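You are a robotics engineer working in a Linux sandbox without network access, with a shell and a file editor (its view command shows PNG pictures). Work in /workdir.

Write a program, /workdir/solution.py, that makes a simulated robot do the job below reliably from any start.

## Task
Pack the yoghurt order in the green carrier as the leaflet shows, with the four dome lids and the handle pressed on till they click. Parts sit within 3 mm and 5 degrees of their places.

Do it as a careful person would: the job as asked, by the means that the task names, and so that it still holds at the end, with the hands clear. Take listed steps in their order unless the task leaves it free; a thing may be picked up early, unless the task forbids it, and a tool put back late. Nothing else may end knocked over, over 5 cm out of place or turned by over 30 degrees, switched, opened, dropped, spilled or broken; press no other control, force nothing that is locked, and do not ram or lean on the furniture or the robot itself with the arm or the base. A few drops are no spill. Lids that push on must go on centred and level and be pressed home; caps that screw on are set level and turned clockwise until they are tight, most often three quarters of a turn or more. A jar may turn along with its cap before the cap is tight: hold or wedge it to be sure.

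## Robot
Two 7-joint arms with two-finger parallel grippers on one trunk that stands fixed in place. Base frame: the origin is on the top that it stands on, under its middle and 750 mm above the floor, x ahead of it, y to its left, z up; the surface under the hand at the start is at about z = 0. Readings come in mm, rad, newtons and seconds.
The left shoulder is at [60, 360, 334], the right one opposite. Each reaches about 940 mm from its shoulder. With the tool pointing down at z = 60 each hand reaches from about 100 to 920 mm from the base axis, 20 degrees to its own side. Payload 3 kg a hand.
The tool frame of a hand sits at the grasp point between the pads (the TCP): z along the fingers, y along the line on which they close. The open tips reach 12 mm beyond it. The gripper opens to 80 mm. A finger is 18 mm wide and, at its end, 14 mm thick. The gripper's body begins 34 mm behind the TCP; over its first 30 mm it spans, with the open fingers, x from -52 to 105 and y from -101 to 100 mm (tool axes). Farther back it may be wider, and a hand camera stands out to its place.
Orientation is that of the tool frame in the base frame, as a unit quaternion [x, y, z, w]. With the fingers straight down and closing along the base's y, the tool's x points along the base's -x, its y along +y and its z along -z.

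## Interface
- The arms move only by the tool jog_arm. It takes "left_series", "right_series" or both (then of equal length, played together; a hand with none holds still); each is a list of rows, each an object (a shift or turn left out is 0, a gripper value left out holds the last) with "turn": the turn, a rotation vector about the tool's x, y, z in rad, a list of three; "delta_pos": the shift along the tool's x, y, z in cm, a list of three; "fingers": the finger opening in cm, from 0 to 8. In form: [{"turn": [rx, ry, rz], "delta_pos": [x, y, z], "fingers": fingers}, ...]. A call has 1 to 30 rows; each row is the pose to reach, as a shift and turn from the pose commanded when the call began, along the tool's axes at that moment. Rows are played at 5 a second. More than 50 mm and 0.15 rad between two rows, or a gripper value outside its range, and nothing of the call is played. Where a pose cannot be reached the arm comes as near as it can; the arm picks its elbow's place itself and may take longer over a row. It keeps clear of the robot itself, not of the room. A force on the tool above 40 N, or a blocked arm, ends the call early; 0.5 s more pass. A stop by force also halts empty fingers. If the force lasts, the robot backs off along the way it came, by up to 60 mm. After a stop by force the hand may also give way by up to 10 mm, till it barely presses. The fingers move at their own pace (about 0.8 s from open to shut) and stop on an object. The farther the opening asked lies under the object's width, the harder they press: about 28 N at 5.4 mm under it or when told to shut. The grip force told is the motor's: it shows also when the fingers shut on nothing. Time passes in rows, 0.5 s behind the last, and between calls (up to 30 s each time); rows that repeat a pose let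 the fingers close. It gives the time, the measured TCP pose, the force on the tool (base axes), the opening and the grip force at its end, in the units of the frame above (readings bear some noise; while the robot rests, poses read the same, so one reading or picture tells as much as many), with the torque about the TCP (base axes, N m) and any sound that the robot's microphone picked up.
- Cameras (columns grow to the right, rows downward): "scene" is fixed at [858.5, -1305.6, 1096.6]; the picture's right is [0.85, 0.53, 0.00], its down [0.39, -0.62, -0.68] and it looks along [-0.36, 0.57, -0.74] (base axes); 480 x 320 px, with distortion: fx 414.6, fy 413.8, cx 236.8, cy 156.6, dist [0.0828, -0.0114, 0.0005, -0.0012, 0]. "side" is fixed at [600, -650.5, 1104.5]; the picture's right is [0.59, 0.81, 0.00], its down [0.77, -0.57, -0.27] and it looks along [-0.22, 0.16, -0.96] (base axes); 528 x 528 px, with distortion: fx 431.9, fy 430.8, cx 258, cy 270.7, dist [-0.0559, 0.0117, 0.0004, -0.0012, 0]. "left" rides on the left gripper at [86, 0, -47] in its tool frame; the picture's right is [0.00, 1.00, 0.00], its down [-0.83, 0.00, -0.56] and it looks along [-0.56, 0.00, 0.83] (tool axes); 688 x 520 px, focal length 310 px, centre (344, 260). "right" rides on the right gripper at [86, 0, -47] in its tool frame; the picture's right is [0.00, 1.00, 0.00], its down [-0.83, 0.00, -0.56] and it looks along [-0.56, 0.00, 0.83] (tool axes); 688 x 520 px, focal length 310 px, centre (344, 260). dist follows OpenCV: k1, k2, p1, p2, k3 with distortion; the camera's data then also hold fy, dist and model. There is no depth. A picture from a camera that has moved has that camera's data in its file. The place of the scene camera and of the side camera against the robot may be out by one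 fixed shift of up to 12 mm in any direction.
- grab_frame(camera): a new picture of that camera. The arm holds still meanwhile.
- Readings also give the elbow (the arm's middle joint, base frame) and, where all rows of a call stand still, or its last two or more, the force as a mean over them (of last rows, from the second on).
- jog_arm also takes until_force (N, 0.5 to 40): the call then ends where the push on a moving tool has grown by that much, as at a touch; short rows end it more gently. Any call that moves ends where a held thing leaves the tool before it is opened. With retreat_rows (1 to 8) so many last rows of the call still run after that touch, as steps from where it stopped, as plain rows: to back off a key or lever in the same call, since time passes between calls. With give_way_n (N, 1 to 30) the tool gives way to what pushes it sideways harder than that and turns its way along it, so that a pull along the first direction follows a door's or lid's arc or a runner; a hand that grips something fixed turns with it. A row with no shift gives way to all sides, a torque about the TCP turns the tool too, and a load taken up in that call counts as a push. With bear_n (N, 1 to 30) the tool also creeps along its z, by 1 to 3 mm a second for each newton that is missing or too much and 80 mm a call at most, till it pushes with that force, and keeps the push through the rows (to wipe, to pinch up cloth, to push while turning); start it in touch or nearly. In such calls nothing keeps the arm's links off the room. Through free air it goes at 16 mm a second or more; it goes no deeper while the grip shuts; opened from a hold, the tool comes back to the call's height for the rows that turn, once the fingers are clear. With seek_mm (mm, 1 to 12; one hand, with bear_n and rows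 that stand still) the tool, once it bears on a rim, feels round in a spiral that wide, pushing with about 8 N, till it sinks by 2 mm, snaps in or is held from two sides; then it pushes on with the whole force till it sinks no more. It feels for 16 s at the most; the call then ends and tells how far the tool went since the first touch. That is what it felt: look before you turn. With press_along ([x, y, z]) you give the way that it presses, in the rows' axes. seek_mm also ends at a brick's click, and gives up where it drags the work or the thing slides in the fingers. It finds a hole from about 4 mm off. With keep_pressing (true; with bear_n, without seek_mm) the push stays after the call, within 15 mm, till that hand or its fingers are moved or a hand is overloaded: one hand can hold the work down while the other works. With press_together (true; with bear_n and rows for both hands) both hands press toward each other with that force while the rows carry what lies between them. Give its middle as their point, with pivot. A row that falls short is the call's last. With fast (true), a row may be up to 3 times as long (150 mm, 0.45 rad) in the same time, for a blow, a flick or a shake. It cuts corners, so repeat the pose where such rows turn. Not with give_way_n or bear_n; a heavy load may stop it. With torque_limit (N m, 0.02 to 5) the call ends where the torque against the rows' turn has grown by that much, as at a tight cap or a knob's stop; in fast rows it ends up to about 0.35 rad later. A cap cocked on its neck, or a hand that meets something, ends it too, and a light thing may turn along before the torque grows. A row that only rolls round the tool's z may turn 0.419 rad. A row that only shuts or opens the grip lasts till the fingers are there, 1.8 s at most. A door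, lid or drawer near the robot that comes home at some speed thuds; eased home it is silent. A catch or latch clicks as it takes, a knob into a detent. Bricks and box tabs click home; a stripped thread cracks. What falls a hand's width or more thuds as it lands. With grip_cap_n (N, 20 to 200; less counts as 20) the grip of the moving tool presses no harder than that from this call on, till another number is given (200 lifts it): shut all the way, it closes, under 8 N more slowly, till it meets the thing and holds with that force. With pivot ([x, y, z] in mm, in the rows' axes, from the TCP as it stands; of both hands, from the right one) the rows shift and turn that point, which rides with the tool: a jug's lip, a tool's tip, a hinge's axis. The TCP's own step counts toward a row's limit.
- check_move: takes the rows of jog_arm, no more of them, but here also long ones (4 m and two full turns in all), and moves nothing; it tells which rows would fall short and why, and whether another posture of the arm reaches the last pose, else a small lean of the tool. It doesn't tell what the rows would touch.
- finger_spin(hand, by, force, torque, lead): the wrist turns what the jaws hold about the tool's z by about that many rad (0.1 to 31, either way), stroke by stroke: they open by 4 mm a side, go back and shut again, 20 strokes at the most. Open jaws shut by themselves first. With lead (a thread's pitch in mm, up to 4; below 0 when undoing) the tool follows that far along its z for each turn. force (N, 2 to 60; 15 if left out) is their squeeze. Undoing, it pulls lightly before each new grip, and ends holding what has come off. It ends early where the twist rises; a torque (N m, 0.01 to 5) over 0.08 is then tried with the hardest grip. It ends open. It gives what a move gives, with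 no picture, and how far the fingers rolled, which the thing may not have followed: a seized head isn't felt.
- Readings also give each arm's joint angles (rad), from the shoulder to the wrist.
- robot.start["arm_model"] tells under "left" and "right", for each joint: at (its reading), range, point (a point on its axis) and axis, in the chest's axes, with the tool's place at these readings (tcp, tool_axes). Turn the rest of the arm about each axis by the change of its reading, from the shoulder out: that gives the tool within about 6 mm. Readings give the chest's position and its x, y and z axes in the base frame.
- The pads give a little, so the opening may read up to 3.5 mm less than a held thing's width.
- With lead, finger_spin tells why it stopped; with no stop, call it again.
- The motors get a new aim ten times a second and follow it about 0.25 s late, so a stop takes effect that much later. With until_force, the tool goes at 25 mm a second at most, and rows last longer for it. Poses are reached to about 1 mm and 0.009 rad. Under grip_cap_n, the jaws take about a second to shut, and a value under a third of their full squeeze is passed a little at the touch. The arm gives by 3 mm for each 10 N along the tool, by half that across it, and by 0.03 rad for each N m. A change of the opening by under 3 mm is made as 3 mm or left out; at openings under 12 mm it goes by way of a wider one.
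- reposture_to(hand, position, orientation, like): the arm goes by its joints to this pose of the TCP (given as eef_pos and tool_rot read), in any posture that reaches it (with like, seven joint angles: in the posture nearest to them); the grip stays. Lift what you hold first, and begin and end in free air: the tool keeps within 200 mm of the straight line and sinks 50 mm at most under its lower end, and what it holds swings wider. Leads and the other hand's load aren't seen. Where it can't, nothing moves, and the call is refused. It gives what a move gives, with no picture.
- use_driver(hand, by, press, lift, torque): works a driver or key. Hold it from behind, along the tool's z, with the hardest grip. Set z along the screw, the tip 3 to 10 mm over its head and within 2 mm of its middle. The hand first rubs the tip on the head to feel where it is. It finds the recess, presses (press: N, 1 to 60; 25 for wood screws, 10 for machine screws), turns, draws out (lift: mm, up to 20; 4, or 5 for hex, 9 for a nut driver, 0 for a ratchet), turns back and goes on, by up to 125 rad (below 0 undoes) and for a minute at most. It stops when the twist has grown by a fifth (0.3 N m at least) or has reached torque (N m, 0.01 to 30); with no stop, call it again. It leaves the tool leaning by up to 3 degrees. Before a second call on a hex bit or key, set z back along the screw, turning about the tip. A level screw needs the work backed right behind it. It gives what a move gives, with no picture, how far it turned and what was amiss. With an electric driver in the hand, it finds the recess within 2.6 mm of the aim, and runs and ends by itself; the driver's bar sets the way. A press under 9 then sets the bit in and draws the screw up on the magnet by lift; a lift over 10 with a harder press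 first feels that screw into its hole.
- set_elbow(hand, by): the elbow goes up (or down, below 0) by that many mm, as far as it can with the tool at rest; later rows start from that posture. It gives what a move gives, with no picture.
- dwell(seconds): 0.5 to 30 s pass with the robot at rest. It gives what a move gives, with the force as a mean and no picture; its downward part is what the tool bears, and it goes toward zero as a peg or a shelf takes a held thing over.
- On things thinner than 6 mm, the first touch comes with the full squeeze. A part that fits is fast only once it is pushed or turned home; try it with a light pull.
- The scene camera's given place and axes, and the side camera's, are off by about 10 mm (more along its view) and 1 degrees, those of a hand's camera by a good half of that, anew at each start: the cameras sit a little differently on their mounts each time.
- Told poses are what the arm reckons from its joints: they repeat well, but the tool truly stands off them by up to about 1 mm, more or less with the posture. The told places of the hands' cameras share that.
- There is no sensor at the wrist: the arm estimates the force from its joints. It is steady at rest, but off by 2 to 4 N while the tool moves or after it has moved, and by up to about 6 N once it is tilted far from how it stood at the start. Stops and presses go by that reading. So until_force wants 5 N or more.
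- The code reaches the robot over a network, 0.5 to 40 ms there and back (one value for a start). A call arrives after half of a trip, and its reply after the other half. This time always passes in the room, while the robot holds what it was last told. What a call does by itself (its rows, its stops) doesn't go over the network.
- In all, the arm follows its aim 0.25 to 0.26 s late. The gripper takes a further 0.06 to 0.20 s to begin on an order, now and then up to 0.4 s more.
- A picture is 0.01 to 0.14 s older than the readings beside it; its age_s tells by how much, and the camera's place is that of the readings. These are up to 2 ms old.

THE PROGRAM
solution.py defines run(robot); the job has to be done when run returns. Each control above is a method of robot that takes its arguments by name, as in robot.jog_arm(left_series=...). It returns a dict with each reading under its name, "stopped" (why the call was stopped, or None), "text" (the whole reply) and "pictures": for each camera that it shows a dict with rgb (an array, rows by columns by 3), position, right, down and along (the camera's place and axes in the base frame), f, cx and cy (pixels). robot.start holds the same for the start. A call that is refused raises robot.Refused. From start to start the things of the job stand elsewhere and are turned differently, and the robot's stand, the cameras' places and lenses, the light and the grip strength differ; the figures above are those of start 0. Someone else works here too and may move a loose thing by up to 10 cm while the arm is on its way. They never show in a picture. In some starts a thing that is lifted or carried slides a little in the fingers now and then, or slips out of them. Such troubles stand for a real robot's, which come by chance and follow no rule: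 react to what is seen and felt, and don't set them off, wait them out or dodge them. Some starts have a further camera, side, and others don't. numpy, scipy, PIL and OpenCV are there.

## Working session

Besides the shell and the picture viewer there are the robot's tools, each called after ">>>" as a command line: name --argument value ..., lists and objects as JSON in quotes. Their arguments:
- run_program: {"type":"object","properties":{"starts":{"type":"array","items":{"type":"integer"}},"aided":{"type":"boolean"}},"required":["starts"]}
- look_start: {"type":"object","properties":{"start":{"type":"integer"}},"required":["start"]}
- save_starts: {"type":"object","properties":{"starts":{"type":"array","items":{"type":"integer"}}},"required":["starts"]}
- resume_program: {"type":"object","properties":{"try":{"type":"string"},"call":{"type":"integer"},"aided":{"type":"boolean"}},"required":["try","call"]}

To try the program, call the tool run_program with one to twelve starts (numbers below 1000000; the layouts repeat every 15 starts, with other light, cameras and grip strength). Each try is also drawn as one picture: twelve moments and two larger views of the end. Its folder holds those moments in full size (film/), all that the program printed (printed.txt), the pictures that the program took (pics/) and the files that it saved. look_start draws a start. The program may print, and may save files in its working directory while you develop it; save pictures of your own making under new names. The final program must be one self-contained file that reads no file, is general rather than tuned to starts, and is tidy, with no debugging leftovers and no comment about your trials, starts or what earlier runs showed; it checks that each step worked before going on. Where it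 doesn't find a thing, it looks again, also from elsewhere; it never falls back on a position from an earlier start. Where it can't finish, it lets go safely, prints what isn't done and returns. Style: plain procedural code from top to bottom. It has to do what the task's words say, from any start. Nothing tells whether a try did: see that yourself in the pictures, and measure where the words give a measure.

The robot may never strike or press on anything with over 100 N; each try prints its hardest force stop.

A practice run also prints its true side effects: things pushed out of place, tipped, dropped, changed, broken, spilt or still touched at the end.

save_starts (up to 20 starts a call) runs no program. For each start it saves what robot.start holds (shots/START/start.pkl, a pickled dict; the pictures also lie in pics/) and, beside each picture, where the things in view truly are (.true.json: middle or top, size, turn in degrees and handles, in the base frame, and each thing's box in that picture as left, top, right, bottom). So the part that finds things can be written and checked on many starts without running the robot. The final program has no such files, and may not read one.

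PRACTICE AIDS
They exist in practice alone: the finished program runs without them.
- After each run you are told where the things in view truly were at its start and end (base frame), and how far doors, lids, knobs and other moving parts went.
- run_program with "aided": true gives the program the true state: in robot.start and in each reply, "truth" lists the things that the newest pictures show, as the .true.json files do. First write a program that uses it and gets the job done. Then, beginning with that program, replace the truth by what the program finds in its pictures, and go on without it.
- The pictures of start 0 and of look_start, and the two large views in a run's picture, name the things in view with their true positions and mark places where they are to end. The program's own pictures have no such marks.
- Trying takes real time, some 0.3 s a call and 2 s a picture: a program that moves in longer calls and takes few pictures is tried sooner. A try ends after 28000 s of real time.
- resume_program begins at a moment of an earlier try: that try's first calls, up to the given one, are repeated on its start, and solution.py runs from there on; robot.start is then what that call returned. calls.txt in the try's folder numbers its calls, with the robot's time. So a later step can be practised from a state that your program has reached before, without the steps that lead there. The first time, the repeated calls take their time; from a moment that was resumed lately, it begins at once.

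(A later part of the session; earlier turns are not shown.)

```bash
cd /workdir; cat src/d_move.py src/e_shape.py src/f_fit.py
```

```text
# ---------------------------------------------------------------- moving


def note(world, reply):
    """Keeps a reply's readings, and tells whether its move ran to the end."""
    world["reading"] = reply
    world["clicks"] += "snap" in str(reply.get("heard", ""))
    shift_off, turn_off = between(world["aim"], tool_pose(world))
    if reply["stopped"] or norm(shift_off) > 2.5 or norm(turn_off) > 0.025:
        world["aim"] = tool_pose(world)
        return False
    return True


def tool_pose(world, hand="right"):
    pose = shift(*world["reading"][hand + "_eef_pos"])
    pose[:3, :3] = Rotation.from_quat(world["reading"][hand + "_tool_rot"]).as_matrix()
    return pose


def finger_gap(world):
    return world["reading"]["right_finger_gap"]


def straight_rows(start, end, step):
    move, spin = between(start, end)
    count = int(min(max(norm(move) / step, norm(spin) / 0.12), 29)) + 1
    return [{"delta_pos": list(move * i / count / 10), "turn": list(spin * i / count)}
            for i in range(1, count + 1)]


def glide(world, target, step=25, **options):
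    """Moves the tool along a straight line, and tells whether it got there."""
    rows = straight_rows(world["aim"], target, step)
    world["aim"] = target
    return note(world, world["robot"].jog_arm(right_series=rows, **options))


def set_fingers(world, gap, force=20):
    rows = [{"fingers": gap / 10}] * 2
    note(world, world["robot"].jog_arm(right_series=rows, grip_cap_n=force))


def travel(world, goal):
    """Takes the arm through free air to a posture, and tells whether it got there."""
    way = find_way(world, goal)
    for joints in way or []:
        tool = arm_frames(joints)[3]
        try:
            reply = world["robot"].reposture_to(
                hand="right", position=list(tool[:3, 3]), like=list(joints),
                orientation=list(Rotation.from_matrix(tool[:3, :3]).as_quat()))
        except world["robot"].Refused:
            return False
        world["aim"] = tool
        if not note(world, reply):
            return False
    return way is not None


def park_left_arm(world):
    """Takes the left hand up and away to its own side."""
    for place in (None, (500, 350)):
        start = tool_pose(world, "left")
        end = start.copy()
        end[:3, 3] = *(place or start[:2, 3]), 350
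        note(world, world["robot"].jog_arm(left_series=straight_rows(start, end, 40)))
    return tool_pose(world, "left")[Y, 3] > 250


# ---------------------------------------------------------------- shapes of the things

MAT_TOP = 8.0

# Round parts: the outline as (radius, height) from foot to top, and the circles that show as edges.
PROFILES = {
    "pot": [(21, 0), (27, 57), (29, 57), (29, 60)],
    "berry": [(23.5, 0), (23.5, 7), (28.5, 7), (28.5, 9), (25, 9), (25, 21.6)],
    "lid": [(31.4, 0), (31.4, 6.5), (28.5, 8.4), (26.5, 23.2)],
    "honey": [(17, 0), (17, 35), (16.4, 35), (16.4, 45)],
}
RINGS = {
    "pot": [(21.1, 0.4), (24.7, 33.5), (26.6, 53), (29, 57), (29.1, 59.7), (26.1, 60)],
    "berry": [(28.5, 7), (28.5, 9.2), (25.3, 9.3), (24.9, 21.6)],
    "lid": [(31.2, 0.3), (31.4, 6.4), (28.5, 8.4), (26.5, 23.3)],
    "honey": [(17, 0.9), (16.8, 35.8), (16.6, 43.8), (14.1, 45)],
}
PROFILES["granola"], RINGS["granola"] = PROFILES["berry"], RINGS["berry"]

# Flat parts stand in their x-z plane: thickness, and outlines that run with the part on their left.
BOWL = np.radians(np.linspace(-69, 249, 19))
PLATES = {
    "spoon": (2.0, [np.vstack([[4.25, 0], np.c_[12 * np.cos(BOWL), 82 + 18 * np.sin(BOWL)], [-4.25, 0]])]),
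    "handle": (4.0, [np.array([[30, 0], [30, 26], [50, 26], [50, 130], [40, 140], [-40, 140],
                               [-50, 130], [-50, 26], [-30, 26], [-30, 0.0]]),
                     np.array([[36, 100], [-36, 100], [-36, 122], [36, 122.0]])]),
}

# Blocks: length, width, height, and their openings as (x, y, radius) or (x, y, half length, half width).
POT_POCKETS = [(45 * i, 45 * j) for i in (1, -1) for j in (1, -1)]
HONEY_POCKETS = [(101, 0), (-101, 0)]
SPOON_SLOTS = [(101 * i, 55 * j) for i in (1, -1) for j in (1, -1)]
RACK_SLOTS = {"spoon": [(x, -30) for x in (-75, -25, 25, 75)], "handle": [(0, 30)]}
BLOCKS = {
    "carrier": (250, 170, 34, [(*p, 25.1) for p in POT_POCKETS] + [(*p, 17.7) for p in HONEY_POCKETS]
                + [(*p, 5.3, 1.7) for p in SPOON_SLOTS] + [(0, 0, 30.4, 2.25)]),
    "rack": (200, 96, 30, []),
}
CHAMFER = 1.6

# The leaflet is on a wedge that faces along its x. Its frame is in the middle of the lower edge.
LEAFLET_SLOPE, LEAFLET_WIDTH, LEAFLET_HEIGHT = np.radians(60), 470, 285


def centre(thing):
    return (thing["pose"] @ [0, 0, HEIGHTS[thing["kind"]] / 2, 1])[:3]


def circle(x, y, z, radius, count):
    """Points on a level circle, and its direction at each."""
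    a = np.arange(count) * 2 * np.pi / count
    return (np.c_[x + radius * np.cos(a), y + radius * np.sin(a), z + 0 * a], np.c_[-np.sin(a), np.cos(a), 0 * a])


def line(start, end, step):
    count = max(round(norm(end - start) / step), 1)
    share = (np.arange(count)[:, None] + 0.5) / count
    return start + share * (end - start), (end - start) / norm(end - start) + 0 * share


def joined(pieces):
    return tuple(np.concatenate(column) for column in zip(*pieces))


def polygon(corners, step):
    return joined([line(a, b, step) for a, b in zip(corners, np.roll(corners, -1, 0))])


def rectangle(x, y, z, a, b, step):
    return polygon(np.array([[x + a, y + b, z], [x - a, y + b, z], [x - a, y - b, z], [x + a, y - b, z]], float), step)


def edges(kind, eye):
    """Points on the edges that show from an eye, and the edges' directions; all in the thing's frame."""
    if kind in BLOCKS:
        length, width, top, openings = BLOCKS[kind]
        return joined([rectangle(0, 0, top, length / 2, width / 2, 8)] + [
            circle(x, y, top - CHAMFER, size[0], 24) if len(size) == 1 else rectangle(x, y, top - CHAMFER, *size, 5)
            for x, y, *size in openings])
    if kind in PLATES:
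        thickness, outlines = PLATES[kind]
        points, ways = joined([polygon(np.insert(o, Y, 0, 1), 3 if kind == "spoon" else 6) for o in outlines])
        side_shows = np.sign((np.cross([0, 1, 0], ways) * (eye - points)).sum(1))
        points[:, Y] = -side_shows * np.sign(eye[Y]) * thickness / 2
        return points, ways
    pieces = [circle(0, 0, z, r, 36) for r, z in RINGS[kind]]
    profile = PROFILES[kind]
    for (r0, z0), (r1, z1) in zip(profile, profile[1:]):
        reach = r0 + (r1 - r0) / max(z1 - z0, 1e-6) * (eye[Z] - z0)
        if z1 - z0 > 5 and abs(reach) < norm(eye[:2]):
            for a in np.arctan2(eye[Y], eye[X]) + np.arccos(reach / norm(eye[:2])) * np.array([1, -1]):
                out = np.array([np.cos(a), np.sin(a), 0])
                pieces.append(line(r0 * out + [0, 0, z0], r1 * out + [0, 0, z1], 3.5))
    points, ways = joined(pieces)
    shown = faces_eye(kind, points, eye) | (kind == "lid")
    return points[shown], ways[shown]


def faces_eye(kind, points, eye):
    """Which points of a round part its own body does not hide."""
    rays = (eye - points) / norm(eye - points)[:, None]
    probes = points + np.array([1.5, 3, 6, 10, 15, 21, 28, 36, 46, 58])[:, None, None] * rays
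    radii, levels = np.transpose(PROFILES[kind])
    solid = np.interp(probes[..., Z], levels, radii, left=0, right=0)
    return (norm(probes[..., :2]) > solid - 0.5).all(0)


def surface(kind):
    """Points all over a thing's surface, in its frame."""
    if kind == "leaflet":
        points = grid(span(0, 1, 0.1), span(-0.5, 0.5, 0.025), span(0, 1, 0.04))
        back, side, level = points[(points[:, X] == 0) | (np.abs(points[:, Y]) == 0.5)].T
        depth = LEAFLET_HEIGHT / np.tan(LEAFLET_SLOPE)
        return np.c_[-depth * (level + back * (1 - level)), LEAFLET_WIDTH * side, LEAFLET_HEIGHT * level]
    if kind in BLOCKS:
        length, width, top, _ = BLOCKS[kind]
        return np.vstack([grid(span(-length / 2, length / 2, 11), span(-width / 2, width / 2, 11), [top])]
                         + [rectangle(0, 0, z, length / 2, width / 2, 8)[0] for z in span(0, top, 12)])
    if kind in PLATES:
        thickness, outlines = PLATES[kind]
        sheets = [np.insert(outlines[0] * [s, 1], Y, y, 1) for s in ((1, 0.7, 0.4, 0.1) if kind == "handle" else (1,))
                  for y in (thickness / 2, -thickness / 2)]
        return np.vstack([polygon(sheet, 6)[0] for sheet in sheets])
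    radii, levels = np.transpose(PROFILES[kind])
    bands = [(np.interp(z, levels, radii), z) for z in span(0, levels[-1], 11)[1:-1]]
    tops = [(r, levels[-1]) for r in span(0, radii[-1], 11)[:-1]]
    return np.vstack([circle(0, 0, z, r, int(r) + 2)[0] for r, z in PROFILES[kind] + bands + tops])


def hull_planes(points):
    return np.unique(ConvexHull(points).equations.round(3), axis=0)


KINDS = [*PROFILES, *PLATES, *BLOCKS, "leaflet"]
SURFACES = {kind: surface(kind) for kind in KINDS}
HEIGHTS = {kind: SURFACES[kind][:, Z].max() for kind in KINDS}
HULLS = {kind: hull_planes(np.vstack([circle(0, 0, z, r + 0.5, 12)[0] for r, z in PROFILES[kind]])
                           if kind in PROFILES else SURFACES[kind]) for kind in KINDS}


# ---------------------------------------------------------------- pictures, and fitting shapes to them


def make_view(picture, gap):
    """A picture of the hand camera with its edge map and the tool's pose."""
    told = shift(*picture["position"])
    told[:3, :3] = Rotation.from_matrix(np.c_[picture["right"], picture["down"], picture["along"]]).as_matrix()
    colour = cv2.GaussianBlur(picture["rgb"].astype(np.float32), (0, 0), 0.7)
    across, down = cv2.Sobel(np.sqrt(colour + 8), -1, 1, 0), cv2.Sobel(np.sqrt(colour + 8), -1, 0, 1)
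    tensor = np.dstack([(across * across).sum(2), (across * down).sum(2), (down * down).sum(2)])
    tensor /= np.percentile(tensor[..., 0] + tensor[..., 2], 35) + 0.1
    lens = picture["f"], np.array([picture["cx"], picture["cy"]]) - 0.5
    view = dict(rgb=picture["rgb"], colour=colour, tensor=tensor, lens=lens, tool=told @ np.linalg.inv(CAMERA))
    free = np.zeros(colour.shape[:2], np.uint8)
    free[4:-4, 4:-4] = 1
    for corners in box_corners(hand_boxes(gap)[:6]):
        outline = cv2.convexHull(pixels(view, carried(np.linalg.inv(CAMERA), corners)).astype(np.int32))
        cv2.fillConvexPoly(free, outline, 0)
    view["free"] = cv2.erode(free, np.ones((13, 13), np.uint8), borderValue=1)
    return view


def look(world):
    return make_view(world["robot"].grab_frame(camera="right")["pictures"]["right"], finger_gap(world))


def camera_pose(world, view):
    return view["tool"] @ world["mount"]


def pixels(view, seen):
    focal, middle = view["lens"]
    return focal * seen[..., :2] / np.maximum(seen[..., 2:], 1) + middle


def project(world, view, points):
    return pixels(view, carried(np.linalg.inv(camera_pose(world, view)), points))


def sample(image, places, how=cv2.INTER_LINEAR):
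    """An image's values at a table of pixel places; zero outside."""
    return cv2.remap(image, np.clip(places, -9, 9999).astype(np.float32), None, how)


def in_sight(world, view, points, others):
    """Which points lie in the picture and behind neither the fingers nor other things."""
    shown = sample(view["free"], project(world, view, points)[None], cv2.INTER_NEAREST)[0] > 0
    eye = camera_pose(world, view)[:3, 3]
    for other in others:
        if other["kind"] not in ("lid", "leaflet"):
            planes = HULLS[other["kind"]] @ np.linalg.inv(other["pose"])
            start, rate = points @ planes[:, :3].T + planes[:, 3], (eye - points) @ planes[:, :3].T
            cut = -start / np.where(np.abs(rate) < 1e-9, 1e-9, rate)
            enters, leaves = np.where(rate < 0, cut, 0).max(1), np.where(rate >= 0, cut, 1).min(1)
            shown &= np.maximum(enters, 0) >= leaves
    return shown


def measure(world, view, thing, others, reach):
    """For each edge point in sight: the picture's edges across it, and how motions shift it.

    The first is a table of edge strength (0 to 1) in quarter pixels, up to reach pixels to both
    sides. The second is in pixels for each step of the thing (6) and of the camera (6).
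    """
    camera = camera_pose(world, view)
    points, ways = edges(thing["kind"], (np.linalg.inv(thing["pose"]) @ camera)[:3, 3])
    points, ways = carried(thing["pose"], points), ways @ thing["pose"][:3, :3].T
    shown = in_sight(world, view, points, others)
    if shown.sum() < 8:
        return np.zeros((0, 8 * reach + 1)), np.zeros((0, 12))
    points, ways = points[shown], ways[shown]
    seen = carried(np.linalg.inv(camera), points)
    places = pixels(view, seen)
    normals = (project(world, view, points + ways / 10) - places) @ [[0, 1], [-1, 0]]
    normals /= norm(normals)[:, None] + 1e-9
    offsets = np.arange(-4 * reach - 1, 4 * reach + 2) / 4
    tensor = sample(view["tensor"], places[:, None] + offsets[:, None] * normals[:, None], cv2.INTER_LANCZOS4)
    u, v = normals[:, :1], normals[:, 1:]
    energy = u * u * tensor[..., 0] + 2 * u * v * tensor[..., 1] + v * v * tensor[..., 2]
    total = np.maximum(tensor[..., 0] + tensor[..., 2], 0)
    strength = np.maximum(4 * energy - 3 * total, 0) / (total + 6) * (0.7 + 0.3 * total / (total + 150))
    peaks = (energy[:, 1:-1] > energy[:, :-2]) & (energy[:, 1:-1] >= energy[:, 2:])
    pull = np.c_[normals, -(normals * seen[:, :2]).sum(1) / seen[:, Z]] * view["lens"][0] / seen[:, 2:]
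    outside = pull @ camera[:3, :3].T
    slopes = np.c_[outside, np.cross(points - centre(thing), outside), -pull, -np.cross(seen, pull)]
    return np.minimum(strength[:, 1:-1], 1) * peaks, slopes


def smeared(table, width):
    """Each entry raised to the best of its neighbours along the row, the farther ones counting less."""
    best = table.copy()
    for step in range(1, min(int(10 * width), table.shape[1])):
        fade = np.exp(-0.5 * (step / 4 / width) ** 2)
        np.maximum(best[:, step:], fade * table[:, :-step], out=best[:, step:])
        np.maximum(best[:, :-step], fade * table[:, step:], out=best[:, :-step])
    return best


def fit(world, thing, views, spread, axes=np.eye(3), others=None, mount_spread=(0,) * 6):
    """The thing moved to where its edges best meet those in the views, with a score from 0 to 1.

    spread tells how far its pose may be off along and about the axes (mm, degrees), and
    mount_spread the same for the camera on the hand, which is corrected as well.
    """
    others = [t for t in (world["things"] if others is None else others)
              if t is not thing and norm(centre(t) - centre(thing)) < 260]
    thing = dict(thing, score=0.0, points=0)
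    basis = np.diag(np.r_[spread, mount_spread] * np.tile(np.repeat([1, np.pi / 180], 3), 2))
    basis[:3], basis[3:6] = axes @ basis[:3], axes @ basis[3:6]
    basis = basis[:, basis.any(0)]
    taken = np.zeros(basis.shape[1])
    for scale, width in ((1, 0), (0.4, 0), (0.15, 0), (0, 1.2), (0, 0.8), (0, 0.6)):
        reach = 3
        if scale:
            slopes = joined([measure(world, view, thing, others, 1) for view in views])[1] @ basis
            reach += int(min(2.5 * scale * norm(slopes).mean(), 45)) if len(slopes) else 0
        table, slopes = joined([measure(world, view, thing, others, reach) for view in views])
        if len(table) == 0:
            return thing
        if scale:
            step = coarse_step(world["random"], table, slopes @ basis, taken, scale)
        else:
            step = fine_step(table, slopes @ basis, taken, width)
        taken += step
        thing["pose"] = stepped(thing["pose"], basis[:6] @ step, centre(thing))
        world["mount"] = world["mount"] @ stepped(np.eye(4), basis[6:] @ step)
    table = joined([measure(world, view, thing, others, 3) for view in views])[0]
    return dict(thing, score=smeared(table, 0.8)[:, 12].sum() / (len(table) + 4), points=len(table))


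def coarse_step(random, table, slopes, taken, scale):
    """Tries many steps at random, closing in on the one that brings most edge points onto edges."""
    rows = random.permutation(len(table))[:260]
    table, slopes = table[rows], slopes[rows]
    middle = table.shape[1] // 2
    mean, cover = np.zeros(len(taken)), scale ** 2 * np.eye(len(taken))
    for _ in range(5):
        width = np.sqrt(((slopes @ cover) * slopes).sum(1).mean()) / 5 + 0.6
        wide = np.pad(smeared(table, min(width, 3)), ((0, 0), (1, 1)))
        steps = random.multivariate_normal(mean, 1.3 * cover + 1e-6 * np.eye(len(taken)), 700)
        columns = np.clip(4 * steps @ slopes.T + middle + 1.5, 0, wide.shape[1] - 1).astype(int)
        gain = wide[np.arange(len(wide)), columns].mean(1) - 0.006 * norm(taken + steps) ** 2
        best = steps[np.argsort(-gain)[:25]]
        mean, cover = best[:8].mean(0), np.atleast_2d(np.cov(best.T))
    return mean


def fine_step(table, slopes, taken, width):
    """A least-squares step that takes each edge point to its nearest good edge."""
    offsets = (np.arange(table.shape[1]) - table.shape[1] // 2) / 4
    step = np.zeros(len(taken))
    for _ in range(3):
        fits = table * np.exp(-0.5 * ((offsets - (slopes @ step)[:, None]) / width) ** 2)
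        weighted = slopes.T * fits.max(1)
        step = np.linalg.solve(weighted @ slopes + np.eye(len(taken)), weighted @ offsets[fits.argmax(1)] - taken)
    return step
```

```bash
cd /workdir; cat src/g_find.py src/h_plan.py
```

```text
# ---------------------------------------------------------------- finding things

CELL = 2.0
MAP_X, MAP_Y = np.arange(40, 700, CELL), np.arange(-1100, 150, CELL)
YAWS = np.radians(np.arange(0, 180, 3))
COUNTS = {"leaflet": 1, "carrier": 1, "rack": 1, "handle": 1, "spoon": 4,
          "pot": 4, "honey": 2, "berry": 2, "granola": 2, "lid": 4}
LEAST_SCORE = {"carrier": 0.4, "rack": 0.4, "handle": 0.3, "spoon": 0.2,
               "pot": 0.36, "honey": 0.28, "berry": 0.28, "granola": 0.28, "lid": 0.25}

# A part's colour, and circles (radius, height) on which it shows.
COLOURS = {"pot": ("blue", [(25.1, 37), (26.2, 48)]), "honey": ("amber", [(17.1, 8), (17.1, 27)]),
           "berry": ("purple", [(12, 21.7), (21, 21.7)]), "granola": ("brown", [(12, 21.7), (21, 21.7)])}


def hue_is(colour, name):
    """Which of the RGB values have a part's colour."""
    red, green, blue = np.moveaxis(colour + 4.0, -1, 0)
    if name == "green":
        return (green > 1.25 * red) & (green > 1.05 * blue)
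    if name == "blue":
        return (blue > 1.45 * red) & (green > 1.22 * red)
    if name == "purple":
        return (red > 1.2 * green) & (blue > 1.15 * green)
    if name == "amber":
        return (red > 1.1 * green) & (green > 1.9 * blue)
    return (red > 1.1 * green) & (green > 1.05 * blue)


def from_above(world, views, level, feature):
    """The mean over the views of a feature of the table's map, with all taken to lie at one level."""
    points = grid(MAP_X, MAP_Y, [level]).reshape(len(MAP_X), len(MAP_Y), 3)
    total, count = 0, 0.3
    for view in views:
        places = project(world, view, points)
        eye = camera_pose(world, view)[:3, 3]
        valid = sample(view["free"], places) * (norm(points - eye) < 1.75 * (eye[Z] - level))
        total, count = total + valid * feature(sample(view["colour"], places)), count + valid
    return total / count


def edge_directions(colour):
    """Edges as complex numbers: twice their normal's angle, with a length from 0 to 1."""
    root = np.sqrt(colour + 8)
    slope = cv2.Sobel(root, -1, 0, 1) + 1j * cv2.Sobel(root, -1, 1, 0)
    return (slope ** 2).sum(2) / ((np.abs(slope) ** 2).sum(2) + 2.5)


def peaks(score, count, apart):
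    """Places and values of the highest peaks of a map."""
    score = score.astype(np.float32)
    top = score >= cv2.dilate(score, np.ones((int(2 * apart / CELL) + 1,) * 2, np.uint8))
    i, j = np.nonzero(top & (score > 1e-3))
    order = np.argsort(-score[i, j])[:count]
    return [(MAP_X[i[k]], MAP_Y[j[k]], score[i[k], j[k]]) for k in order]


def search(image, points, values, yaws, count, apart=20):
    """Poses (x, y, yaw) where a pattern of points with values best matches a map.

    A complex map and values hold edge directions, which turn with the pattern.
    """
    half = int(norm(points[:, :2]).max() / CELL) + 5
    scores = []
    for yaw in yaws:
        cells = np.round(carried(turn(Z, yaw), points)[:, :2] / CELL).astype(int) + half
        pattern = np.zeros((2 * half + 1,) * 2, complex)
        np.add.at(pattern, tuple(cells.T), values * (np.exp(2j * yaw) if np.iscomplexobj(values) else 1))
        scores.append(sum(
            cv2.filter2D(part(image).astype(np.float32), -1, cv2.GaussianBlur(part(pattern).copy(), (0, 0), 0.9),
                         borderType=cv2.BORDER_CONSTANT) for part in (np.real, np.imag)[:1 + np.iscomplexobj(values)]))
    turned = np.take(yaws, np.argmax(scores, 0))
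    return [(x, y, turned[np.searchsorted(MAP_X, x), np.searchsorted(MAP_Y, y)])
            for x, y, _ in peaks(np.max(scores, 0), count, apart)]


def directions(ways):
    return -(ways[:, X] + 1j * ways[:, Y]) ** 2


def carrier_guesses(world, views):
    """Where the map shows a green top with pockets."""
    length, width, top, openings = BLOCKS["carrier"]
    green = from_above(world, views, MAT_TOP + top, lambda colour: hue_is(colour, "green"))
    points = grid(span(-141, 141, CELL), span(-101, 101, CELL), [0])
    values = np.where((np.abs(points[:, :2]) < [length / 2, width / 2]).all(1), 1.0, -1.0)
    for x, y, radius in openings[:6]:
        values[norm(points[:, :2] - [x, y]) < radius] = 0
    return [shift(x, y, MAT_TOP) @ turn(Z, yaw) for x, y, yaw in search(green, points, values, YAWS, 1)]


def rack_guesses(world, views):
    length, width, top, _ = BLOCKS["rack"]
    points, ways = rectangle(0, 0, 0, length / 2, width / 2, CELL)
    image = from_above(world, views, MAT_TOP + top, edge_directions)
    return [shift(x, y, MAT_TOP) @ turn(Z, yaw) for x, y, yaw in search(image, points, directions(ways), YAWS, 8)]


def standing_guesses(world, views, kind):
    """Where the map shows a circle like the part's top."""
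    radius, top = PROFILES[kind][-1]
    points, ways = circle(0, 0, 0, radius, 90)
    image = from_above(world, views, MAT_TOP - 2 + top, edge_directions)
    return [shift(x, y, MAT_TOP - 2) for x, y, _ in search(image, points, directions(ways), [0.0], 40)]


def lying_guesses(world, views, kind):
    """Poses on its side, all round each patch of the part's colour."""
    name, circles = COLOURS[kind]
    radius, offset = np.mean(circles, 0)
    image = from_above(world, views, radius + 5, lambda colour: hue_is(colour, name))
    return [shift(x, y, radius + 5) @ turn(Z, yaw) @ turn(Y, np.radians(lean)) @ shift(z=-offset)
            for x, y, share in peaks(cv2.GaussianBlur(image, (0, 0), 4), 10, 40) if share > 0.15
            for yaw in np.arange(8) * np.pi / 4 for lean in (55, 85)]


def racked_guesses(world, kind):
    return [rack["pose"] @ turn(Z, yaw) @ shift(x, y, 4) for rack in things_of(world, "rack")
            for yaw in (0, np.pi) for x, y in RACK_SLOTS[kind]]


def guesses(world, views, kind):
    """Lists of poses that a thing may have, the likelier lists first, each with its spread."""
    if kind in BLOCKS:
        yield (carrier_guesses if kind == "carrier" else rack_guesses)(world, views), [6, 6, 2, 0, 0, 2]
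    elif kind in PLATES:
        yield racked_guesses(world, kind), [1.5, 1.5, 1.5, 1.5, 1.5, 2]
    else:
        yield standing_guesses(world, views, kind), [4, 4, 3, 9, 9, 0]
        if kind in ("pot", "honey"):
            yield lying_guesses(world, views, kind), [6, 6, 4, 10, 10, 12]


def colour_share(world, thing, views):
    """How much of the part's coloured area shows that colour in the views."""
    kind = thing["kind"]
    if kind not in COLOURS:
        return 1.0
    name, circles = COLOURS[kind]
    points = np.vstack([circle(0, 0, z, r, 24)[0] for r, z in circles])
    hits = [np.zeros(3, bool)]
    for view in views:
        eye = (np.linalg.inv(thing["pose"]) @ camera_pose(world, view))[:3, 3]
        spots = carried(thing["pose"], points)
        shown = faces_eye(kind, points, eye) & in_sight(world, view, spots, [])
        hits.append(hue_is(sample(view["colour"], project(world, view, spots)[None])[0], name)[shown])
    return np.concatenate(hits).mean()


def views_of(world, views, point, most=6):
    """The views that show a point best."""
    around = point + np.array([[0, 0, 0], [15, 15, 0], [-15, -15, 0]])
    seeing = [view for view in views if in_sight(world, view, around, []).all()]
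    return sorted(seeing, key=lambda view: norm(camera_pose(world, view)[:3, 3] - point))[:most]


def things_of(world, kind):
    return [thing for thing in world["things"] if thing["kind"] == kind]


def missing(world, kind):
    return COUNTS[kind] - len(things_of(world, kind))


def place_is_taken(world, thing):
    """Whether a known thing is in the middle of this one, or the other way round."""
    for other in world["things"]:
        for outer, inner in ((other, thing), (thing, other)):
            planes = HULLS[outer["kind"]] @ np.linalg.inv(outer["pose"])
            if (planes @ np.r_[centre(inner), 1]).max() < (0 if outer["kind"] in BLOCKS else 8):
                return True
    return False


def find_kind(world, views, kind):
    """Adds the missing things of one kind that the views show."""
    for poses, spread in guesses(world, views, kind):
        found = []
        for pose in poses:
            thing = dict(kind=kind, pose=pose)
            near = views_of(world, views, centre(thing))
            if len(near) > 1 and not place_is_taken(world, thing) and colour_share(world, thing, near) > 0.12:
                thing = fit(world, thing, near, spread)
                if thing["score"] > 0.6 * LEAST_SCORE[kind]:
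                    thing = fit(world, thing, near, np.multiply(spread, 0.6))
                    found += [thing] * int(colour_share(world, thing, near) > 0.2)
        found.sort(key=lambda thing: -thing["score"])
        trace("cands", kind, [(round(t["score"], 2), *centre(t).round().astype(int).tolist()) for t in found[:8]])
        for thing in found:
            if missing(world, kind) and thing["score"] > LEAST_SCORE[kind] and not place_is_taken(world, thing):
                world["things"].append(thing)
        if not missing(world, kind):
            return


def triangulated(world, first, second):
    """Points in space from the features that two views share."""
    sift = cv2.SIFT_create(contrastThreshold=0.02)
    (spots, marks), (other_spots, other_marks) = [
        sift.detectAndCompute(cv2.cvtColor(view["rgb"], cv2.COLOR_RGB2GRAY), view["free"]) for view in (first, second)]
    pairs = [a for a, b in cv2.BFMatcher().knnMatch(marks, other_marks, 2) if a.distance < 0.8 * b.distance]
    if not pairs:
        return np.zeros((0, 3))
    places = np.array([[spots[pair.queryIdx].pt, other_spots[pair.trainIdx].pt] for pair in pairs])
    rays = (places - first["lens"][1]) / first["lens"][0]
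    cameras = [np.linalg.inv(camera_pose(world, view))[:3] for view in (first, second)]
    points = cv2.triangulatePoints(*cameras, rays[:, 0].T, rays[:, 1].T)
    points = (points[:3] / points[3]).T
    return points[norm(project(world, first, points) - places[:, 0]) < 1]


def find_leaflet(world, views):
    """Adds the leaflet's stand, as the sloping plane with the most printed features."""
    points = np.vstack([triangulated(world, view, other) for i, view in enumerate(views) for other in views[:i][-3:]])
    points = points[(points[:, Z] > 15) & (points[:, Z] < 300) & (np.abs(points[:, X]) < 400)]
    best = []
    for yaw in np.radians(np.arange(-40, 41)):
        frame = turn(Z, yaw) @ turn(Y, LEAFLET_SLOPE)
        levels = points @ frame[:3, Z]
        for level in levels:
            on_plane = np.abs(levels - level) < 3.5
            if on_plane.sum() > len(best):
                best, foot = points[on_plane], turn(Z, yaw) @ shift(levels[on_plane].mean() / np.sin(LEAFLET_SLOPE))
    if len(best) > 15:
        along = np.sort(best @ foot[:3, Y])
        along = along[np.abs(along - np.median(along)) < 330]
        trace("leaflet", len(points), len(best), along[-1] - along[0])
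        if along[-1] - along[0] > 280:
            world["things"].append(dict(kind="leaflet", pose=foot @ shift(y=(along[0] + along[-1]) / 2)))
# ---------------------------------------------------------------- planning grips and ways

# For each kind: how high over its foot the fingertips end, its width there, the opening to take it
# with, how deep it goes into its seat, and how far above the seat it may be let go.
GRIP_LEVEL = {"pot": 35, "berry": 11, "granola": 11, "lid": 10.5, "honey": 26, "spoon": 74, "handle": 118}
WIDTH = {"pot": 53, "berry": 50, "granola": 50, "lid": 55, "honey": 33, "spoon": 24, "handle": 4}
OPENING = {"pot": 76, "berry": 70, "granola": 70, "lid": 76, "honey": 54, "spoon": 36, "handle": 24}
SEAT_DEPTH = {"pot": 30, "berry": 8, "granola": 8, "lid": 20, "honey": 22, "spoon": 30, "handle": 26}
DROPS = {"pot": (0, 8), "honey": (0, 6, 12), "spoon": (0, 8, 16)}
PICK_HOVER, PLACE_HOVER, LOOSE = 60, 25, 9


def refresh_obstacles(world):
    world["cloud"] = cloud_of([thing for thing in world["things"] if thing is not world["held"]])
    world["tree"] = cKDTree(world["cloud"])


def cloud_of(things):
    """Points on the things and on the arm's own foot."""
    foot = [circle(*SHOULDER[:2], z, 72, 30)[0] for z in span(0, 260, 16)]
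    return np.vstack(foot + [carried(thing["pose"], SURFACES[thing["kind"]]) for thing in things])


def moving_boxes(world):
    boxes = hand_boxes(finger_gap(world))
    if world["held"] is None:
        return boxes
    points = carried(world["grip"], SURFACES[world["held"]["kind"]])
    return np.concatenate([boxes, [[points.min(0), points.max(0)]]])


def spins(kind):
    """The turns about its own axis after which a part looks the same."""
    return turn(Z, np.radians(np.arange(0, 360, 180 if kind in PLATES else 15)))


def grips(kind):
    """Poses of the tool in a part's frame, each with a cost."""
    yaw = 90 if kind == "spoon" else 0
    for lean in (0, 10, -10, 20, -20, 30, -30, 40, 50, 60, 70, 80, 90):
        level = GRIP_LEVEL[kind] + 12 * np.cos(np.radians(lean)) + 9 * abs(np.sin(np.radians(lean)))
        for back in (0, 7)[:1 + (lean > 45)]:
            yield abs(lean - 3) / 20 + back / 5, shift(z=level) @ pointing_down(yaw, lean) @ shift(z=-back)


def levelled(part):
    """A part's pose; a round one is turned about its axis till its y is level."""
    pose = part["pose"]
    return pose if part["kind"] in PLATES else pose @ turn(Z, np.arctan2(pose[Z, Y], pose[Z, X]))


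def raised(tools, height):
    """Tool poses moved upward, as far as that goes without a shift along the line of closing."""
    up = [0, 0, 1] - tools[..., Z, Y, None] * tools[..., :3, Y]
    return shift(*np.moveaxis(height * up / norm(up)[..., None], -1, 0)) @ tools


def best_reach(world, tools, gap, hover, cloud, floor, limit):
    """Of some tool poses the one best reached from above: its cost, index and hover posture."""
    boxes = hand_boxes(gap)
    lowest = carried(tools, box_corners(boxes).reshape(-1, 3))[..., Z].min(-1)
    cloud = cloud[norm(cloud - tools[0, :3, 3]) < 420]
    best = limit, None, None
    for i in np.flatnonzero((lowest > floor + 1) & (tilt(tools) > 105) & (np.abs(tools[:, Z, Y]) < 0.5)):
        path = np.array([raised(tools[i], share * hover) for share in (1, 0.5, 0.25, 0)])
        joints, cost = best_posture(world, path[[0, 3]], world["reading"]["right_joint angles"])
        if cost < best[0]:
            room = hand_room(path, boxes, cloud, -np.inf).min()
            cost += max(12 - room, 0) ** 2 / 20 + world["random"].uniform(0, world["doubt"])
            if room > 1.5 and cost < best[0]:
                best = cost, i, joints
    return best


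def plan_pick(world, part, grip, limit):
    tools = levelled(part) @ spins(part["kind"]) @ grip
    cloud = cloud_of([thing for thing in world["things"] if thing is not part])
    cost, i, joints = best_reach(world, tools, OPENING[part["kind"]], PICK_HOVER, cloud, MAT_TOP, limit)
    return None if i is None else dict(cost=cost, part=part, tool=tools[i], joints=joints)


def plan_place(world, part, grip, goals, limit):
    """The best way to bring a part, held like this, to one of the goals."""
    kind, best = part["kind"], None
    for goal in goals:
        seated = "seat" in goal
        others = [thing for thing in world["things"] if thing is not part and not (seated and (
            thing["kind"] == "carrier" or norm(thing["pose"][:2, 3] - goal["pose"][:2, 3]) < 10))]
        floor = MAT_TOP + HEIGHTS["carrier"] * seated
        for drop in DROPS.get(kind, (0,)) if seated else (0,):
            poses = shift(z=drop) @ goal["pose"] @ spins(kind) @ goal.get("lean", np.eye(4))
            hover = SEAT_DEPTH[kind] - drop + PLACE_HOVER if seated else PICK_HOVER
            extra = goal.get("cost", 0) + drop / 5
            cost, i, joints = best_reach(world, poses @ grip, WIDTH[kind] + LOOSE, hover, cloud_of(others), floor,
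                                         limit - extra)
            if i is not None:
                limit = cost + extra
                best = dict(cost=limit, goal=goal, pose=poses[i], drop=drop, hover=hover, joints=joints)
    return best


def plan_transfer(world, parts, goals):
    """The best pick of one of the parts that lets it be brought to one of the goals."""
    best, limit = None, 40
    for part in parts:
        for cost, grip in grips(part["kind"]):
            pick = cost + 2 < limit and plan_pick(world, part, grip, limit - cost - 1)
            place = pick and plan_place(world, part, grip, goals, limit - cost - pick["cost"])
            if place:
                best, limit = dict(pick, place=place, grip=grip), cost + pick["cost"] + place["cost"]
    return best and dict(best, cost=limit)
```

```bash
cd /workdir; cat src/i_see.py src/j_do.py; cat dev/wrap.py
```

```text
# ---------------------------------------------------------------- looking about

SURVEY = [((x, y, 20), 375, (y - SHOULDER[Y]) / 14, lean)
          for x, lean, way in ((230, 48, 1), (480, 28, -1)) for y in range(-880, 0, 160)[::way]]
AROUND = [(290, 0, 34), (290, 70, 25), (290, -80, 25), (310, 170, -8), (300, -20, 55)]


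def look_at(world, target, distance, yaw, lean):
    """A list with a view of a point from about that way; empty if the arm can't take one."""
    for farther, turned, leaned in sorted(grid([0, 60], [0, 25, -25, 60, -60, 180], [0, 15, -15, -35]),
                                          key=lambda change: np.abs(change) @ [0.5, 0.6, 1]):
        aim = CAMERA @ [0, -0.12 * (distance + farther), distance + farther, 1]
        tool = shift(*target) @ pointing_down(yaw + turned, lean + leaned) @ shift(*-aim[:3])
        if hand_room(tool, moving_boxes(world), world["cloud"], max(world["floor"], 100)) > 20:
            joints, cost = best_posture(world, tool[None], world["reading"]["right_joint angles"])
            if cost < 5 and np.abs(joints[4]) < 2 and travel(world, joints):
                return [look(world)]
    return []


def survey(world, twist=0):
    """Views of the whole table."""
    return [view for target, distance, yaw, lean in SURVEY for view in look_at(world, target, distance, yaw + twist, lean)]


def look_around(world, target, count=3, twist=0):
    return [view for distance, yaw, lean in AROUND[:count] for view in look_at(world, target, distance, yaw + twist, lean)]


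def calibrate(world, views, twist):
    """Finds the carrier, and from views all round it where the camera sits on the hand."""
    world["mount"] = CAMERA
    for pose in carrier_guesses(world, views):
        around = look_around(world, pose[:3, 3] + [0, 0, HEIGHTS["carrier"]], len(AROUND), twist)
        if len(around) > 2:
            carrier = fit(world, dict(kind="carrier", pose=pose), around[:1], [8, 8, 6, 0, 0, 2])
            carrier["pose"][Z, 3] = MAT_TOP
            views += around
            for share in (1, 0.4):
                carrier = fit(world, carrier, views_of(world, views, centre(carrier), 10),
                              share * np.array([6, 6, 0, 0, 0, 1]), mount_spread=share * np.array([4, 4, 7, 0.5, 0.5, 0.5]))
            trace("calibrated", carrier["score"], carrier["pose"][:3, 3], between(CAMERA, world["mount"]))
            if carrier["score"] > 0.45:
                world["things"].append(carrier)
                return True
    return False


def find_missing(world, views):
    for kind in COUNTS:
        if missing(world, kind) and kind == "leaflet":
            find_leaflet(world, views)
        elif missing(world, kind):
            find_kind(world, views, kind)
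    refresh_obstacles(world)


def take_stock(world):
    """Looks over the table till all things are found, and tells whether the job can begin."""
    for twist in (0, 30, -30):
        views = survey(world, twist)
        if things_of(world, "carrier") or calibrate(world, views, twist):
            find_missing(world, views)
        trace("stock", twist, {kind: missing(world, kind) for kind in COUNTS if missing(world, kind)})
        if not any(missing(world, kind) for kind in COUNTS):
            break
    if missing(world, "carrier") or missing(world, "leaflet"):
        return False
    on_mat = [carried(thing["pose"], SURFACES[thing["kind"]])[:, :2] for thing in world["things"]
              if tilt(thing["pose"]) < 4 and abs(thing["pose"][Z, 3] - MAT_TOP) < 4]
    world["mat"], world["floor"] = hull_planes(np.vstack(on_mat)), MAT_TOP
    return True


def is_there(world, thing, views, share=0.75):
    return thing["score"] > share * LEAST_SCORE[thing["kind"]] and colour_share(world, thing, views) > 0.12


def forget(world, thing):
    world["things"] = [other for other in world["things"] if other is not thing]


def follow_carrier(world, views, search_too=False):
    """Moves the carrier and all in it to where the views show it, and tells whether they do."""
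    carrier = things_of(world, "carrier")[0]
    seen = fit(world, carrier, views, [2, 2, 1, 0, 0, 0.7])
    if search_too and not is_there(world, seen, views, 1):
        world["things"], known = [], world["things"]
        find_kind(world, views, "carrier")
        seen, world["things"] = (world["things"] or [seen])[0], known
        if seen["pose"][:3, X] @ carrier["pose"][:3, X] < 0:
            seen["pose"] = seen["pose"] @ turn(Z, np.pi)
    trace("carrier", seen["score"], seen["points"], (seen["pose"] - carrier["pose"])[:3, 3])
    if not is_there(world, seen, views):
        return False
    move = seen["pose"] @ np.linalg.inv(carrier["pose"])
    for thing in world["things"]:
        if thing is carrier or "seat" in thing:
            thing["pose"] = move @ thing["pose"]
    return True


def update_things(world, views):
    """Checks the loose things that the views show, and finds those that are gone or missing."""
    if len(views_of(world, views, centre(things_of(world, "carrier")[0]))) > 1:
        follow_carrier(world, views_of(world, views, centre(things_of(world, "carrier")[0])), True)
    for thing in world["things"]:
        near = views_of(world, views, centre(thing))
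        if len(near) > 1 and thing["kind"] not in ("carrier", "leaflet") and "seat" not in thing and thing is not world["held"]:
            thing.update(fit(world, thing, near, small_spread(thing)))
            if not is_there(world, thing, near, 0.9):
                trace("gone", thing["kind"], centre(thing), thing["score"])
                forget(world, thing)
    find_missing(world, views)


def look_again(world, place, kind):
    """Looks round a place, and then over the whole table, till no thing of the kind is missing."""
    twist = world["random"].uniform(-25, 25)
    views = look_around(world, [*place[:2], 30], 3, twist)
    update_things(world, views)
    if missing(world, kind):
        update_things(world, views + survey(world, twist))


def small_spread(thing):
    if thing["kind"] in BLOCKS:
        return [2, 2, 1, 0, 0, 1]
    return [1.5] * 6 if thing["kind"] in PLATES else [2.5, 2.5, 1.5, 3, 3, 0]
# ---------------------------------------------------------------- taking and placing a part

PRESS = {"lid": 22, "handle": 32}
TOUCH = 8


def holds(world):
    return abs(finger_gap(world) - WIDTH[world["held"]["kind"]]) < min(8, WIDTH[world["held"]["kind"]] - 2.5)


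def let_go(world, gap, height):
    set_fingers(world, gap)
    world["held"] = None
    glide(world, raised(world["aim"], height), 15, until_force=20)
    refresh_obstacles(world)


def see_held(world, view):
    """Measures how the part sits in the fingers."""
    part = world["held"]
    part["pose"] = view["tool"] @ world["grip"]
    seen = fit(world, part, [view], [2, 0.4, 2, 0.7, 3, 0.7], view["tool"][:3, :3], [])
    trace("held", seen["score"], seen["points"], *turned(np.linalg.inv(view["tool"]) @ seen["pose"], world["grip"], part))
    if seen["score"] > 0.25 and seen["points"] > 20:
        part["pose"], world["grip"] = seen["pose"], np.linalg.inv(view["tool"]) @ seen["pose"]


def pick(world, plan):
    """Takes a part and lifts it, and tells whether it is in the hand."""
    part, kind = plan["part"], plan["part"]["kind"]
    grip = np.linalg.inv(part["pose"]) @ plan["tool"]
    set_fingers(world, OPENING[kind])
    if not travel(world, plan["joints"]):
        return False
    for height in (32, 0):
        view = look(world)
        seen = fit(world, part, [view], small_spread(part))
        trace("see", seen["score"], seen["points"], centre(seen) - centre(part), tilt(seen["pose"]), truth(world, seen))
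        if not is_there(world, seen, [view], 0.6):
            let_go(world, OPENING[kind], PICK_HOVER - 32 if height == 0 else 5)
            return False
        part.update(seen)
        if not glide(world, raised(part["pose"] @ grip, height), 8, until_force=TOUCH + 2):
            let_go(world, OPENING[kind], 40)
            return False
    set_fingers(world, 0)
    world["held"], world["grip"] = part, np.linalg.inv(world["aim"]) @ part["pose"]
    trace("gripped", finger_gap(world))
    if not holds(world):
        let_go(world, OPENING[kind], PICK_HOVER)
        return False
    refresh_obstacles(world)
    glide(world, raised(world["aim"], PICK_HOVER), 12)
    trace("lifted", finger_gap(world))
    if holds(world):
        see_held(world, look(world))
    return holds(world)


def seat_pose(world, seat):
    return things_of(world, "carrier")[0]["pose"] @ shift(*seat)


def aim_at_seat(world, seat, view):
    """Where the view puts a seat: in the carrier, or on what is packed below it."""
    pose = seat_pose(world, seat)
    below = [thing for thing in world["things"] if "seat" in thing and thing["seat"][:2] == seat[:2]]
    if below:
        top = max(below, key=lambda thing: thing["seat"][Z])
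        seen = fit(world, top, [view], [1.2, 1.2, 0.5, 0, 0, 0])
        trace("below", seen["score"], seen["points"], centre(seen) - centre(top), (top["pose"] - pose)[:2, 3])
        if seen["score"] > 0.3:
            top["pose"] = seen["pose"]
        pose[:2, 3] = top["pose"][:2, 3]
    return pose


def bring(world, goals):
    """Carries the held part till it hovers over a goal, and gives the plan for setting it there."""
    for attempt in range(5):
        plan = plan_place(world, world["held"], np.linalg.inv(world["grip"]), goals, 40)
        if plan and travel(world, plan["joints"]) and holds(world):
            return plan
        if not holds(world):
            break
        world["doubt"] += 2
    return None


def insert(world, plan):
    """Puts the held part into its seat, and tells whether it went home."""
    seat, kind = plan["goal"]["seat"], world["held"]["kind"]
    stance = np.linalg.inv(plan["goal"]["pose"]) @ plan["pose"]
    entry = SEAT_DEPTH[kind] - plan["drop"] + 6
    for attempt in range(4):
        for last in (False, True):
            view = look(world)
            if not holds(world):
                return False
            see_held(world, view)
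            if not follow_carrier(world, [view]) and attempt == 0 and not last:
                return False
            target = aim_at_seat(world, seat, view) @ stance @ np.linalg.inv(world["grip"])
            glide(world, shift(z=entry) @ target, 8, until_force=TOUCH + 2)
        clicks = world["clicks"]
        glide(world, shift(z=3 * (kind in PRESS)) @ target, 2.5, until_force=TOUCH)
        short = tool_pose(world)[Z, 3] - target[Z, 3]
        trace("inserted", short, world["reading"]["right_contact_force"], finger_gap(world))
        if kind in PRESS and short < 9:
            glide(world, shift(z=-PRESS[kind] / 2) @ target, 1, until_force=PRESS[kind])
            trace("pressed", tool_pose(world)[Z, 3] - target[Z, 3], world["reading"]["right_contact_force"], finger_gap(world))
        if world["clicks"] > clicks or (kind not in PRESS and short < 3.5):
            world["held"]["pose"] = shift(z=-plan["drop"]) @ target @ world["grip"]
            return True
        glide(world, shift(z=entry + 10) @ target, 6)
    return False


def confirm(world, part, seat):
    """Looks whether a part that was let go sits in its seat, and if so counts it as packed."""
    view = look(world)
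    follow_carrier(world, [view])
    seen = fit(world, part, [view], small_spread(part))
    off = between(seat_pose(world, seat), seen["pose"])[0]
    trace("confirm", seen["score"], seen["points"], off, tilt(seen["pose"]), truth(world, seen))
    part["seat"] = seat
    part["pose"][:2, 3] = seen["pose"][:2, 3]
    return True


def spare_spots(world, part):
    """Goals on the free mat, where a part can be left to be taken again with a better grip."""
    others = cKDTree(cloud_of([thing for thing in world["things"] if thing is not part])[:, :2])
    spots = grid(MAP_X[::8], MAP_Y[::8])
    spots = spots[(spots @ world["mat"][:, :2].T + world["mat"][:, 2]).max(1) < -25]
    worth = np.minimum(others.query(spots)[0], 130) - np.abs(norm(spots - SHOULDER[:2]) - 480) / 4
    chosen, goals = [], []
    for spot in spots[np.argsort(-worth)]:
        if len(chosen) < 3 and others.query(spot)[0] > 55 and all(norm(spot - other) > 70 for other in chosen):
            chosen.append(spot)
    for lean, cost in ((0, 0), (12, 1.5), (84 if part["kind"] == "pot" else 90, 8)):
        leaning = turn(Y, np.radians(lean)) @ shift(z=-HEIGHTS[part["kind"]] / 2)
        level = MAT_TOP - carried(leaning, SURFACES[part["kind"]])[:, Z].min()
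        goals += [dict(pose=shift(*spot, level), lean=leaning, cost=cost) for spot in chosen]
    return goals


def set_aside(world, goals):
    """Leaves the held part on the mat, and tells whether that was done."""
    part = world["held"]
    plan = bring(world, goals)
    if plan is None:
        return False
    see_held(world, look(world))
    target = plan["pose"] @ np.linalg.inv(world["grip"])
    glide(world, shift(z=8) @ target, 8, until_force=TOUCH + 2)
    glide(world, shift(z=-1) @ target, 1.5, until_force=TOUCH - 2)
    part["pose"] = tool_pose(world) @ world["grip"]
    trace("set aside", centre(part), tilt(part["pose"]))
    let_go(world, OPENING[part["kind"]], PICK_HOVER)
    return True


def transfer(world, kind, seat):
    """One try at filling a seat. A part that can't go there at once is moved to a better place."""
    parts = [thing for thing in things_of(world, kind) if "seat" not in thing]
    goal = dict(seat=seat, pose=seat_pose(world, seat))
    plan = plan_transfer(world, parts, [goal])
    if plan is None and parts and kind in PROFILES:
        plan = plan_transfer(world, parts, spare_spots(world, parts[0]))
    if plan is None:
        trace("no plan")
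        return look_again(world, centre(parts[0]) if parts else goal["pose"][:3, 3], kind)
    part = plan["part"]
    trace("PLAN", kind, seat, centre(part), tilt(part["pose"]), "cost", plan["cost"], "lean", 180 - tilt(plan["grip"]), "drop", plan["place"]["drop"], "seat" in plan["place"]["goal"])
    if pick(world, plan):
        for attempt in range(2 * ("seat" in plan["place"]["goal"])):
            place = holds(world) and bring(world, [dict(seat=seat, pose=seat_pose(world, seat))])
            if place and insert(world, place):
                let_go(world, WIDTH[kind] + LOOSE, place["hover"])
                if confirm(world, part, seat):
                    return
                break
            if holds(world):
                look_again(world, seat_pose(world, seat)[:3, 3], "carrier")
        if world["held"] and holds(world) and kind in PROFILES:
            set_aside(world, spare_spots(world, part))
    if world["held"]:
        trace("LOST", finger_gap(world))
        part["pose"] = tool_pose(world) @ world["grip"]
        let_go(world, OPENING[kind], 20)
        forget(world, part)
    look_again(world, centre(part), kind)


# ---------------------------------------------------------------- the job

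# The leaflet's steps: each part's kind and its seat in the carrier's frame.
STEPS = [
    [("pot", (x, y, 4)) for x, y in POT_POCKETS],
    [("berry" if x * y > 0 else "granola", (x, y, 56.5)) for x, y in POT_POCKETS],
    [("lid", (x, y, 58.5)) for x, y in POT_POCKETS],
    [("honey", (x, y, 12)) for x, y in HONEY_POCKETS],
    [("spoon", (x, y, 4)) for x, y in SPOON_SLOTS],
    [("handle", (0, 0, 8))],
]


def open_seats(world, step):
    filled = [thing["seat"] for thing in world["things"] if "seat" in thing]
    return [(kind, seat) for kind, seat in step if seat not in filled]


def pack(world):
    """Goes through the leaflet's steps. Seats near the arm's foot are hardest, so they come first."""
    for step in STEPS:
        for kind, seat in sorted(step, key=lambda item: norm(seat_pose(world, item[1])[:2, 3] - SHOULDER[:2])):
            for attempt in range(6):
                if open_seats(world, [(kind, seat)]):
                    world["doubt"] = attempt
                    transfer(world, kind, seat)
        if open_seats(world, step):
            return


def run(robot):
    world = dict(robot=robot, reading=robot.start, clicks=0, doubt=0, floor=160, things=[], held=None,
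                 random=np.random.default_rng(0))
    world["aim"] = tool_pose(world)
    refresh_obstacles(world)
    glide(world, shift(z=max(330 - world["aim"][Z, 3], 0)) @ world["aim"])
    if park_left_arm(world) and take_stock(world):
        pack(world)
        look_at(world, centre(things_of(world, "carrier")[0]), 380, 0, 34)
    left = [kind for step in STEPS for kind, _ in open_seats(world, step)]
    print("Not packed: " + ", ".join(left) if left else "The order is packed.")


# ======== dev wrapper
import pickle as _pk, time as _tm, traceback as _tb
_G = dict(world=None, n=0, f=None, minx=999, t0=_tm.time(), truth=[])
_NAME={'pot':'yoghurt pot','berry':'berry tub','granola':'granola tub','honey':'honey portion','lid':'dome lid','spoon':'birch spoon','carrier':'pot carrier'}
np.set_printoptions(precision=1, suppress=True, linewidth=200)
def _fmt(a):
    if isinstance(a,(float,np.floating)): return '%.2f'%a
    return str(a).replace("np.float64","")
def trace(*a):
    w=_G['world']
    _G['f'].write('%6.1f c%d '%(w['reading']['t'] if w else 0,_G.get('calls',0))+' '.join(map(_fmt,a))+'\n');_G['f'].flush()
def turned(a,b,part):
    c=np.r_[0,0,HEIGHTS[part['kind']]/2,1]
    return (a@c-b@c)[:3],np.degrees(Rotation.from_matrix(a[:3,:3]@b[:3,:3].T).as_rotvec())
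def truth(world,t):
    T=[a for a in _G['truth'] or [] if a['name']==_NAME.get(t['kind'])]
    if not T: return ''
    a=min(T,key=lambda a:norm(centre(t)-a['centre']));d=centre(t)-a['centre']
    return 'err %s tilt %s'%(d,a.get('tilt')) if norm(d)<25 else ''
_note=note
def note(world,reply):
    _G['world']=world;_G['calls']=_G.get('calls',0)+1
    want=world['aim'];ok=_note(world,reply)
    _G['minx']=min(_G['minx'],reply['right_elbow'][0])
    if not ok or reply.get('heard'): trace('   !',reply['stopped'] and reply['stopped'][:110],reply.get('heard'),between(want,tool_pose(world))[0],np.array(reply['right_joint angles']) if not reply['stopped'] else '')
    return ok
def look(world):
    r=world['robot'].grab_frame(camera='right');_G['truth']=r.get('truth');_G['calls']=_G.get('calls',0)+1
    p=r['pictures']['right'];n=_G['n'];_G['n']+=1
    _pk.dump(dict(pic=dict(p,rgb=cv2.imencode('.png',p['rgb'])[1]),gap=finger_gap(world),truth=r.get('truth'),state={k:world.get(k) for k in ('mount','things','held','grip','mat','floor','clicks')},q=world['reading']['right_joint angles']),open('v%03d.pkl'%n,'wb'))
    trace('   view',n)
    return make_view(p,finger_gap(world))
_find_way=find_way
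def find_way(world,goal):
    way=_find_way(world,goal)
    if way is None: trace('   NO WAY',np.array(world['reading']['right_joint angles']),goal)
    return way
_run=run
def run(robot):
    _G['f']=open('log.txt','w')
    try: _run(robot)
    except Exception:
        print(_tb.format_exc()[-900:]);trace(_tb.format_exc())
    print('t %.0f real %.0f views %d elbow %.0f'%(_G['world']['reading']['t'],_tm.time()-_G['t0'],_G['n'],_G['minx']))
```

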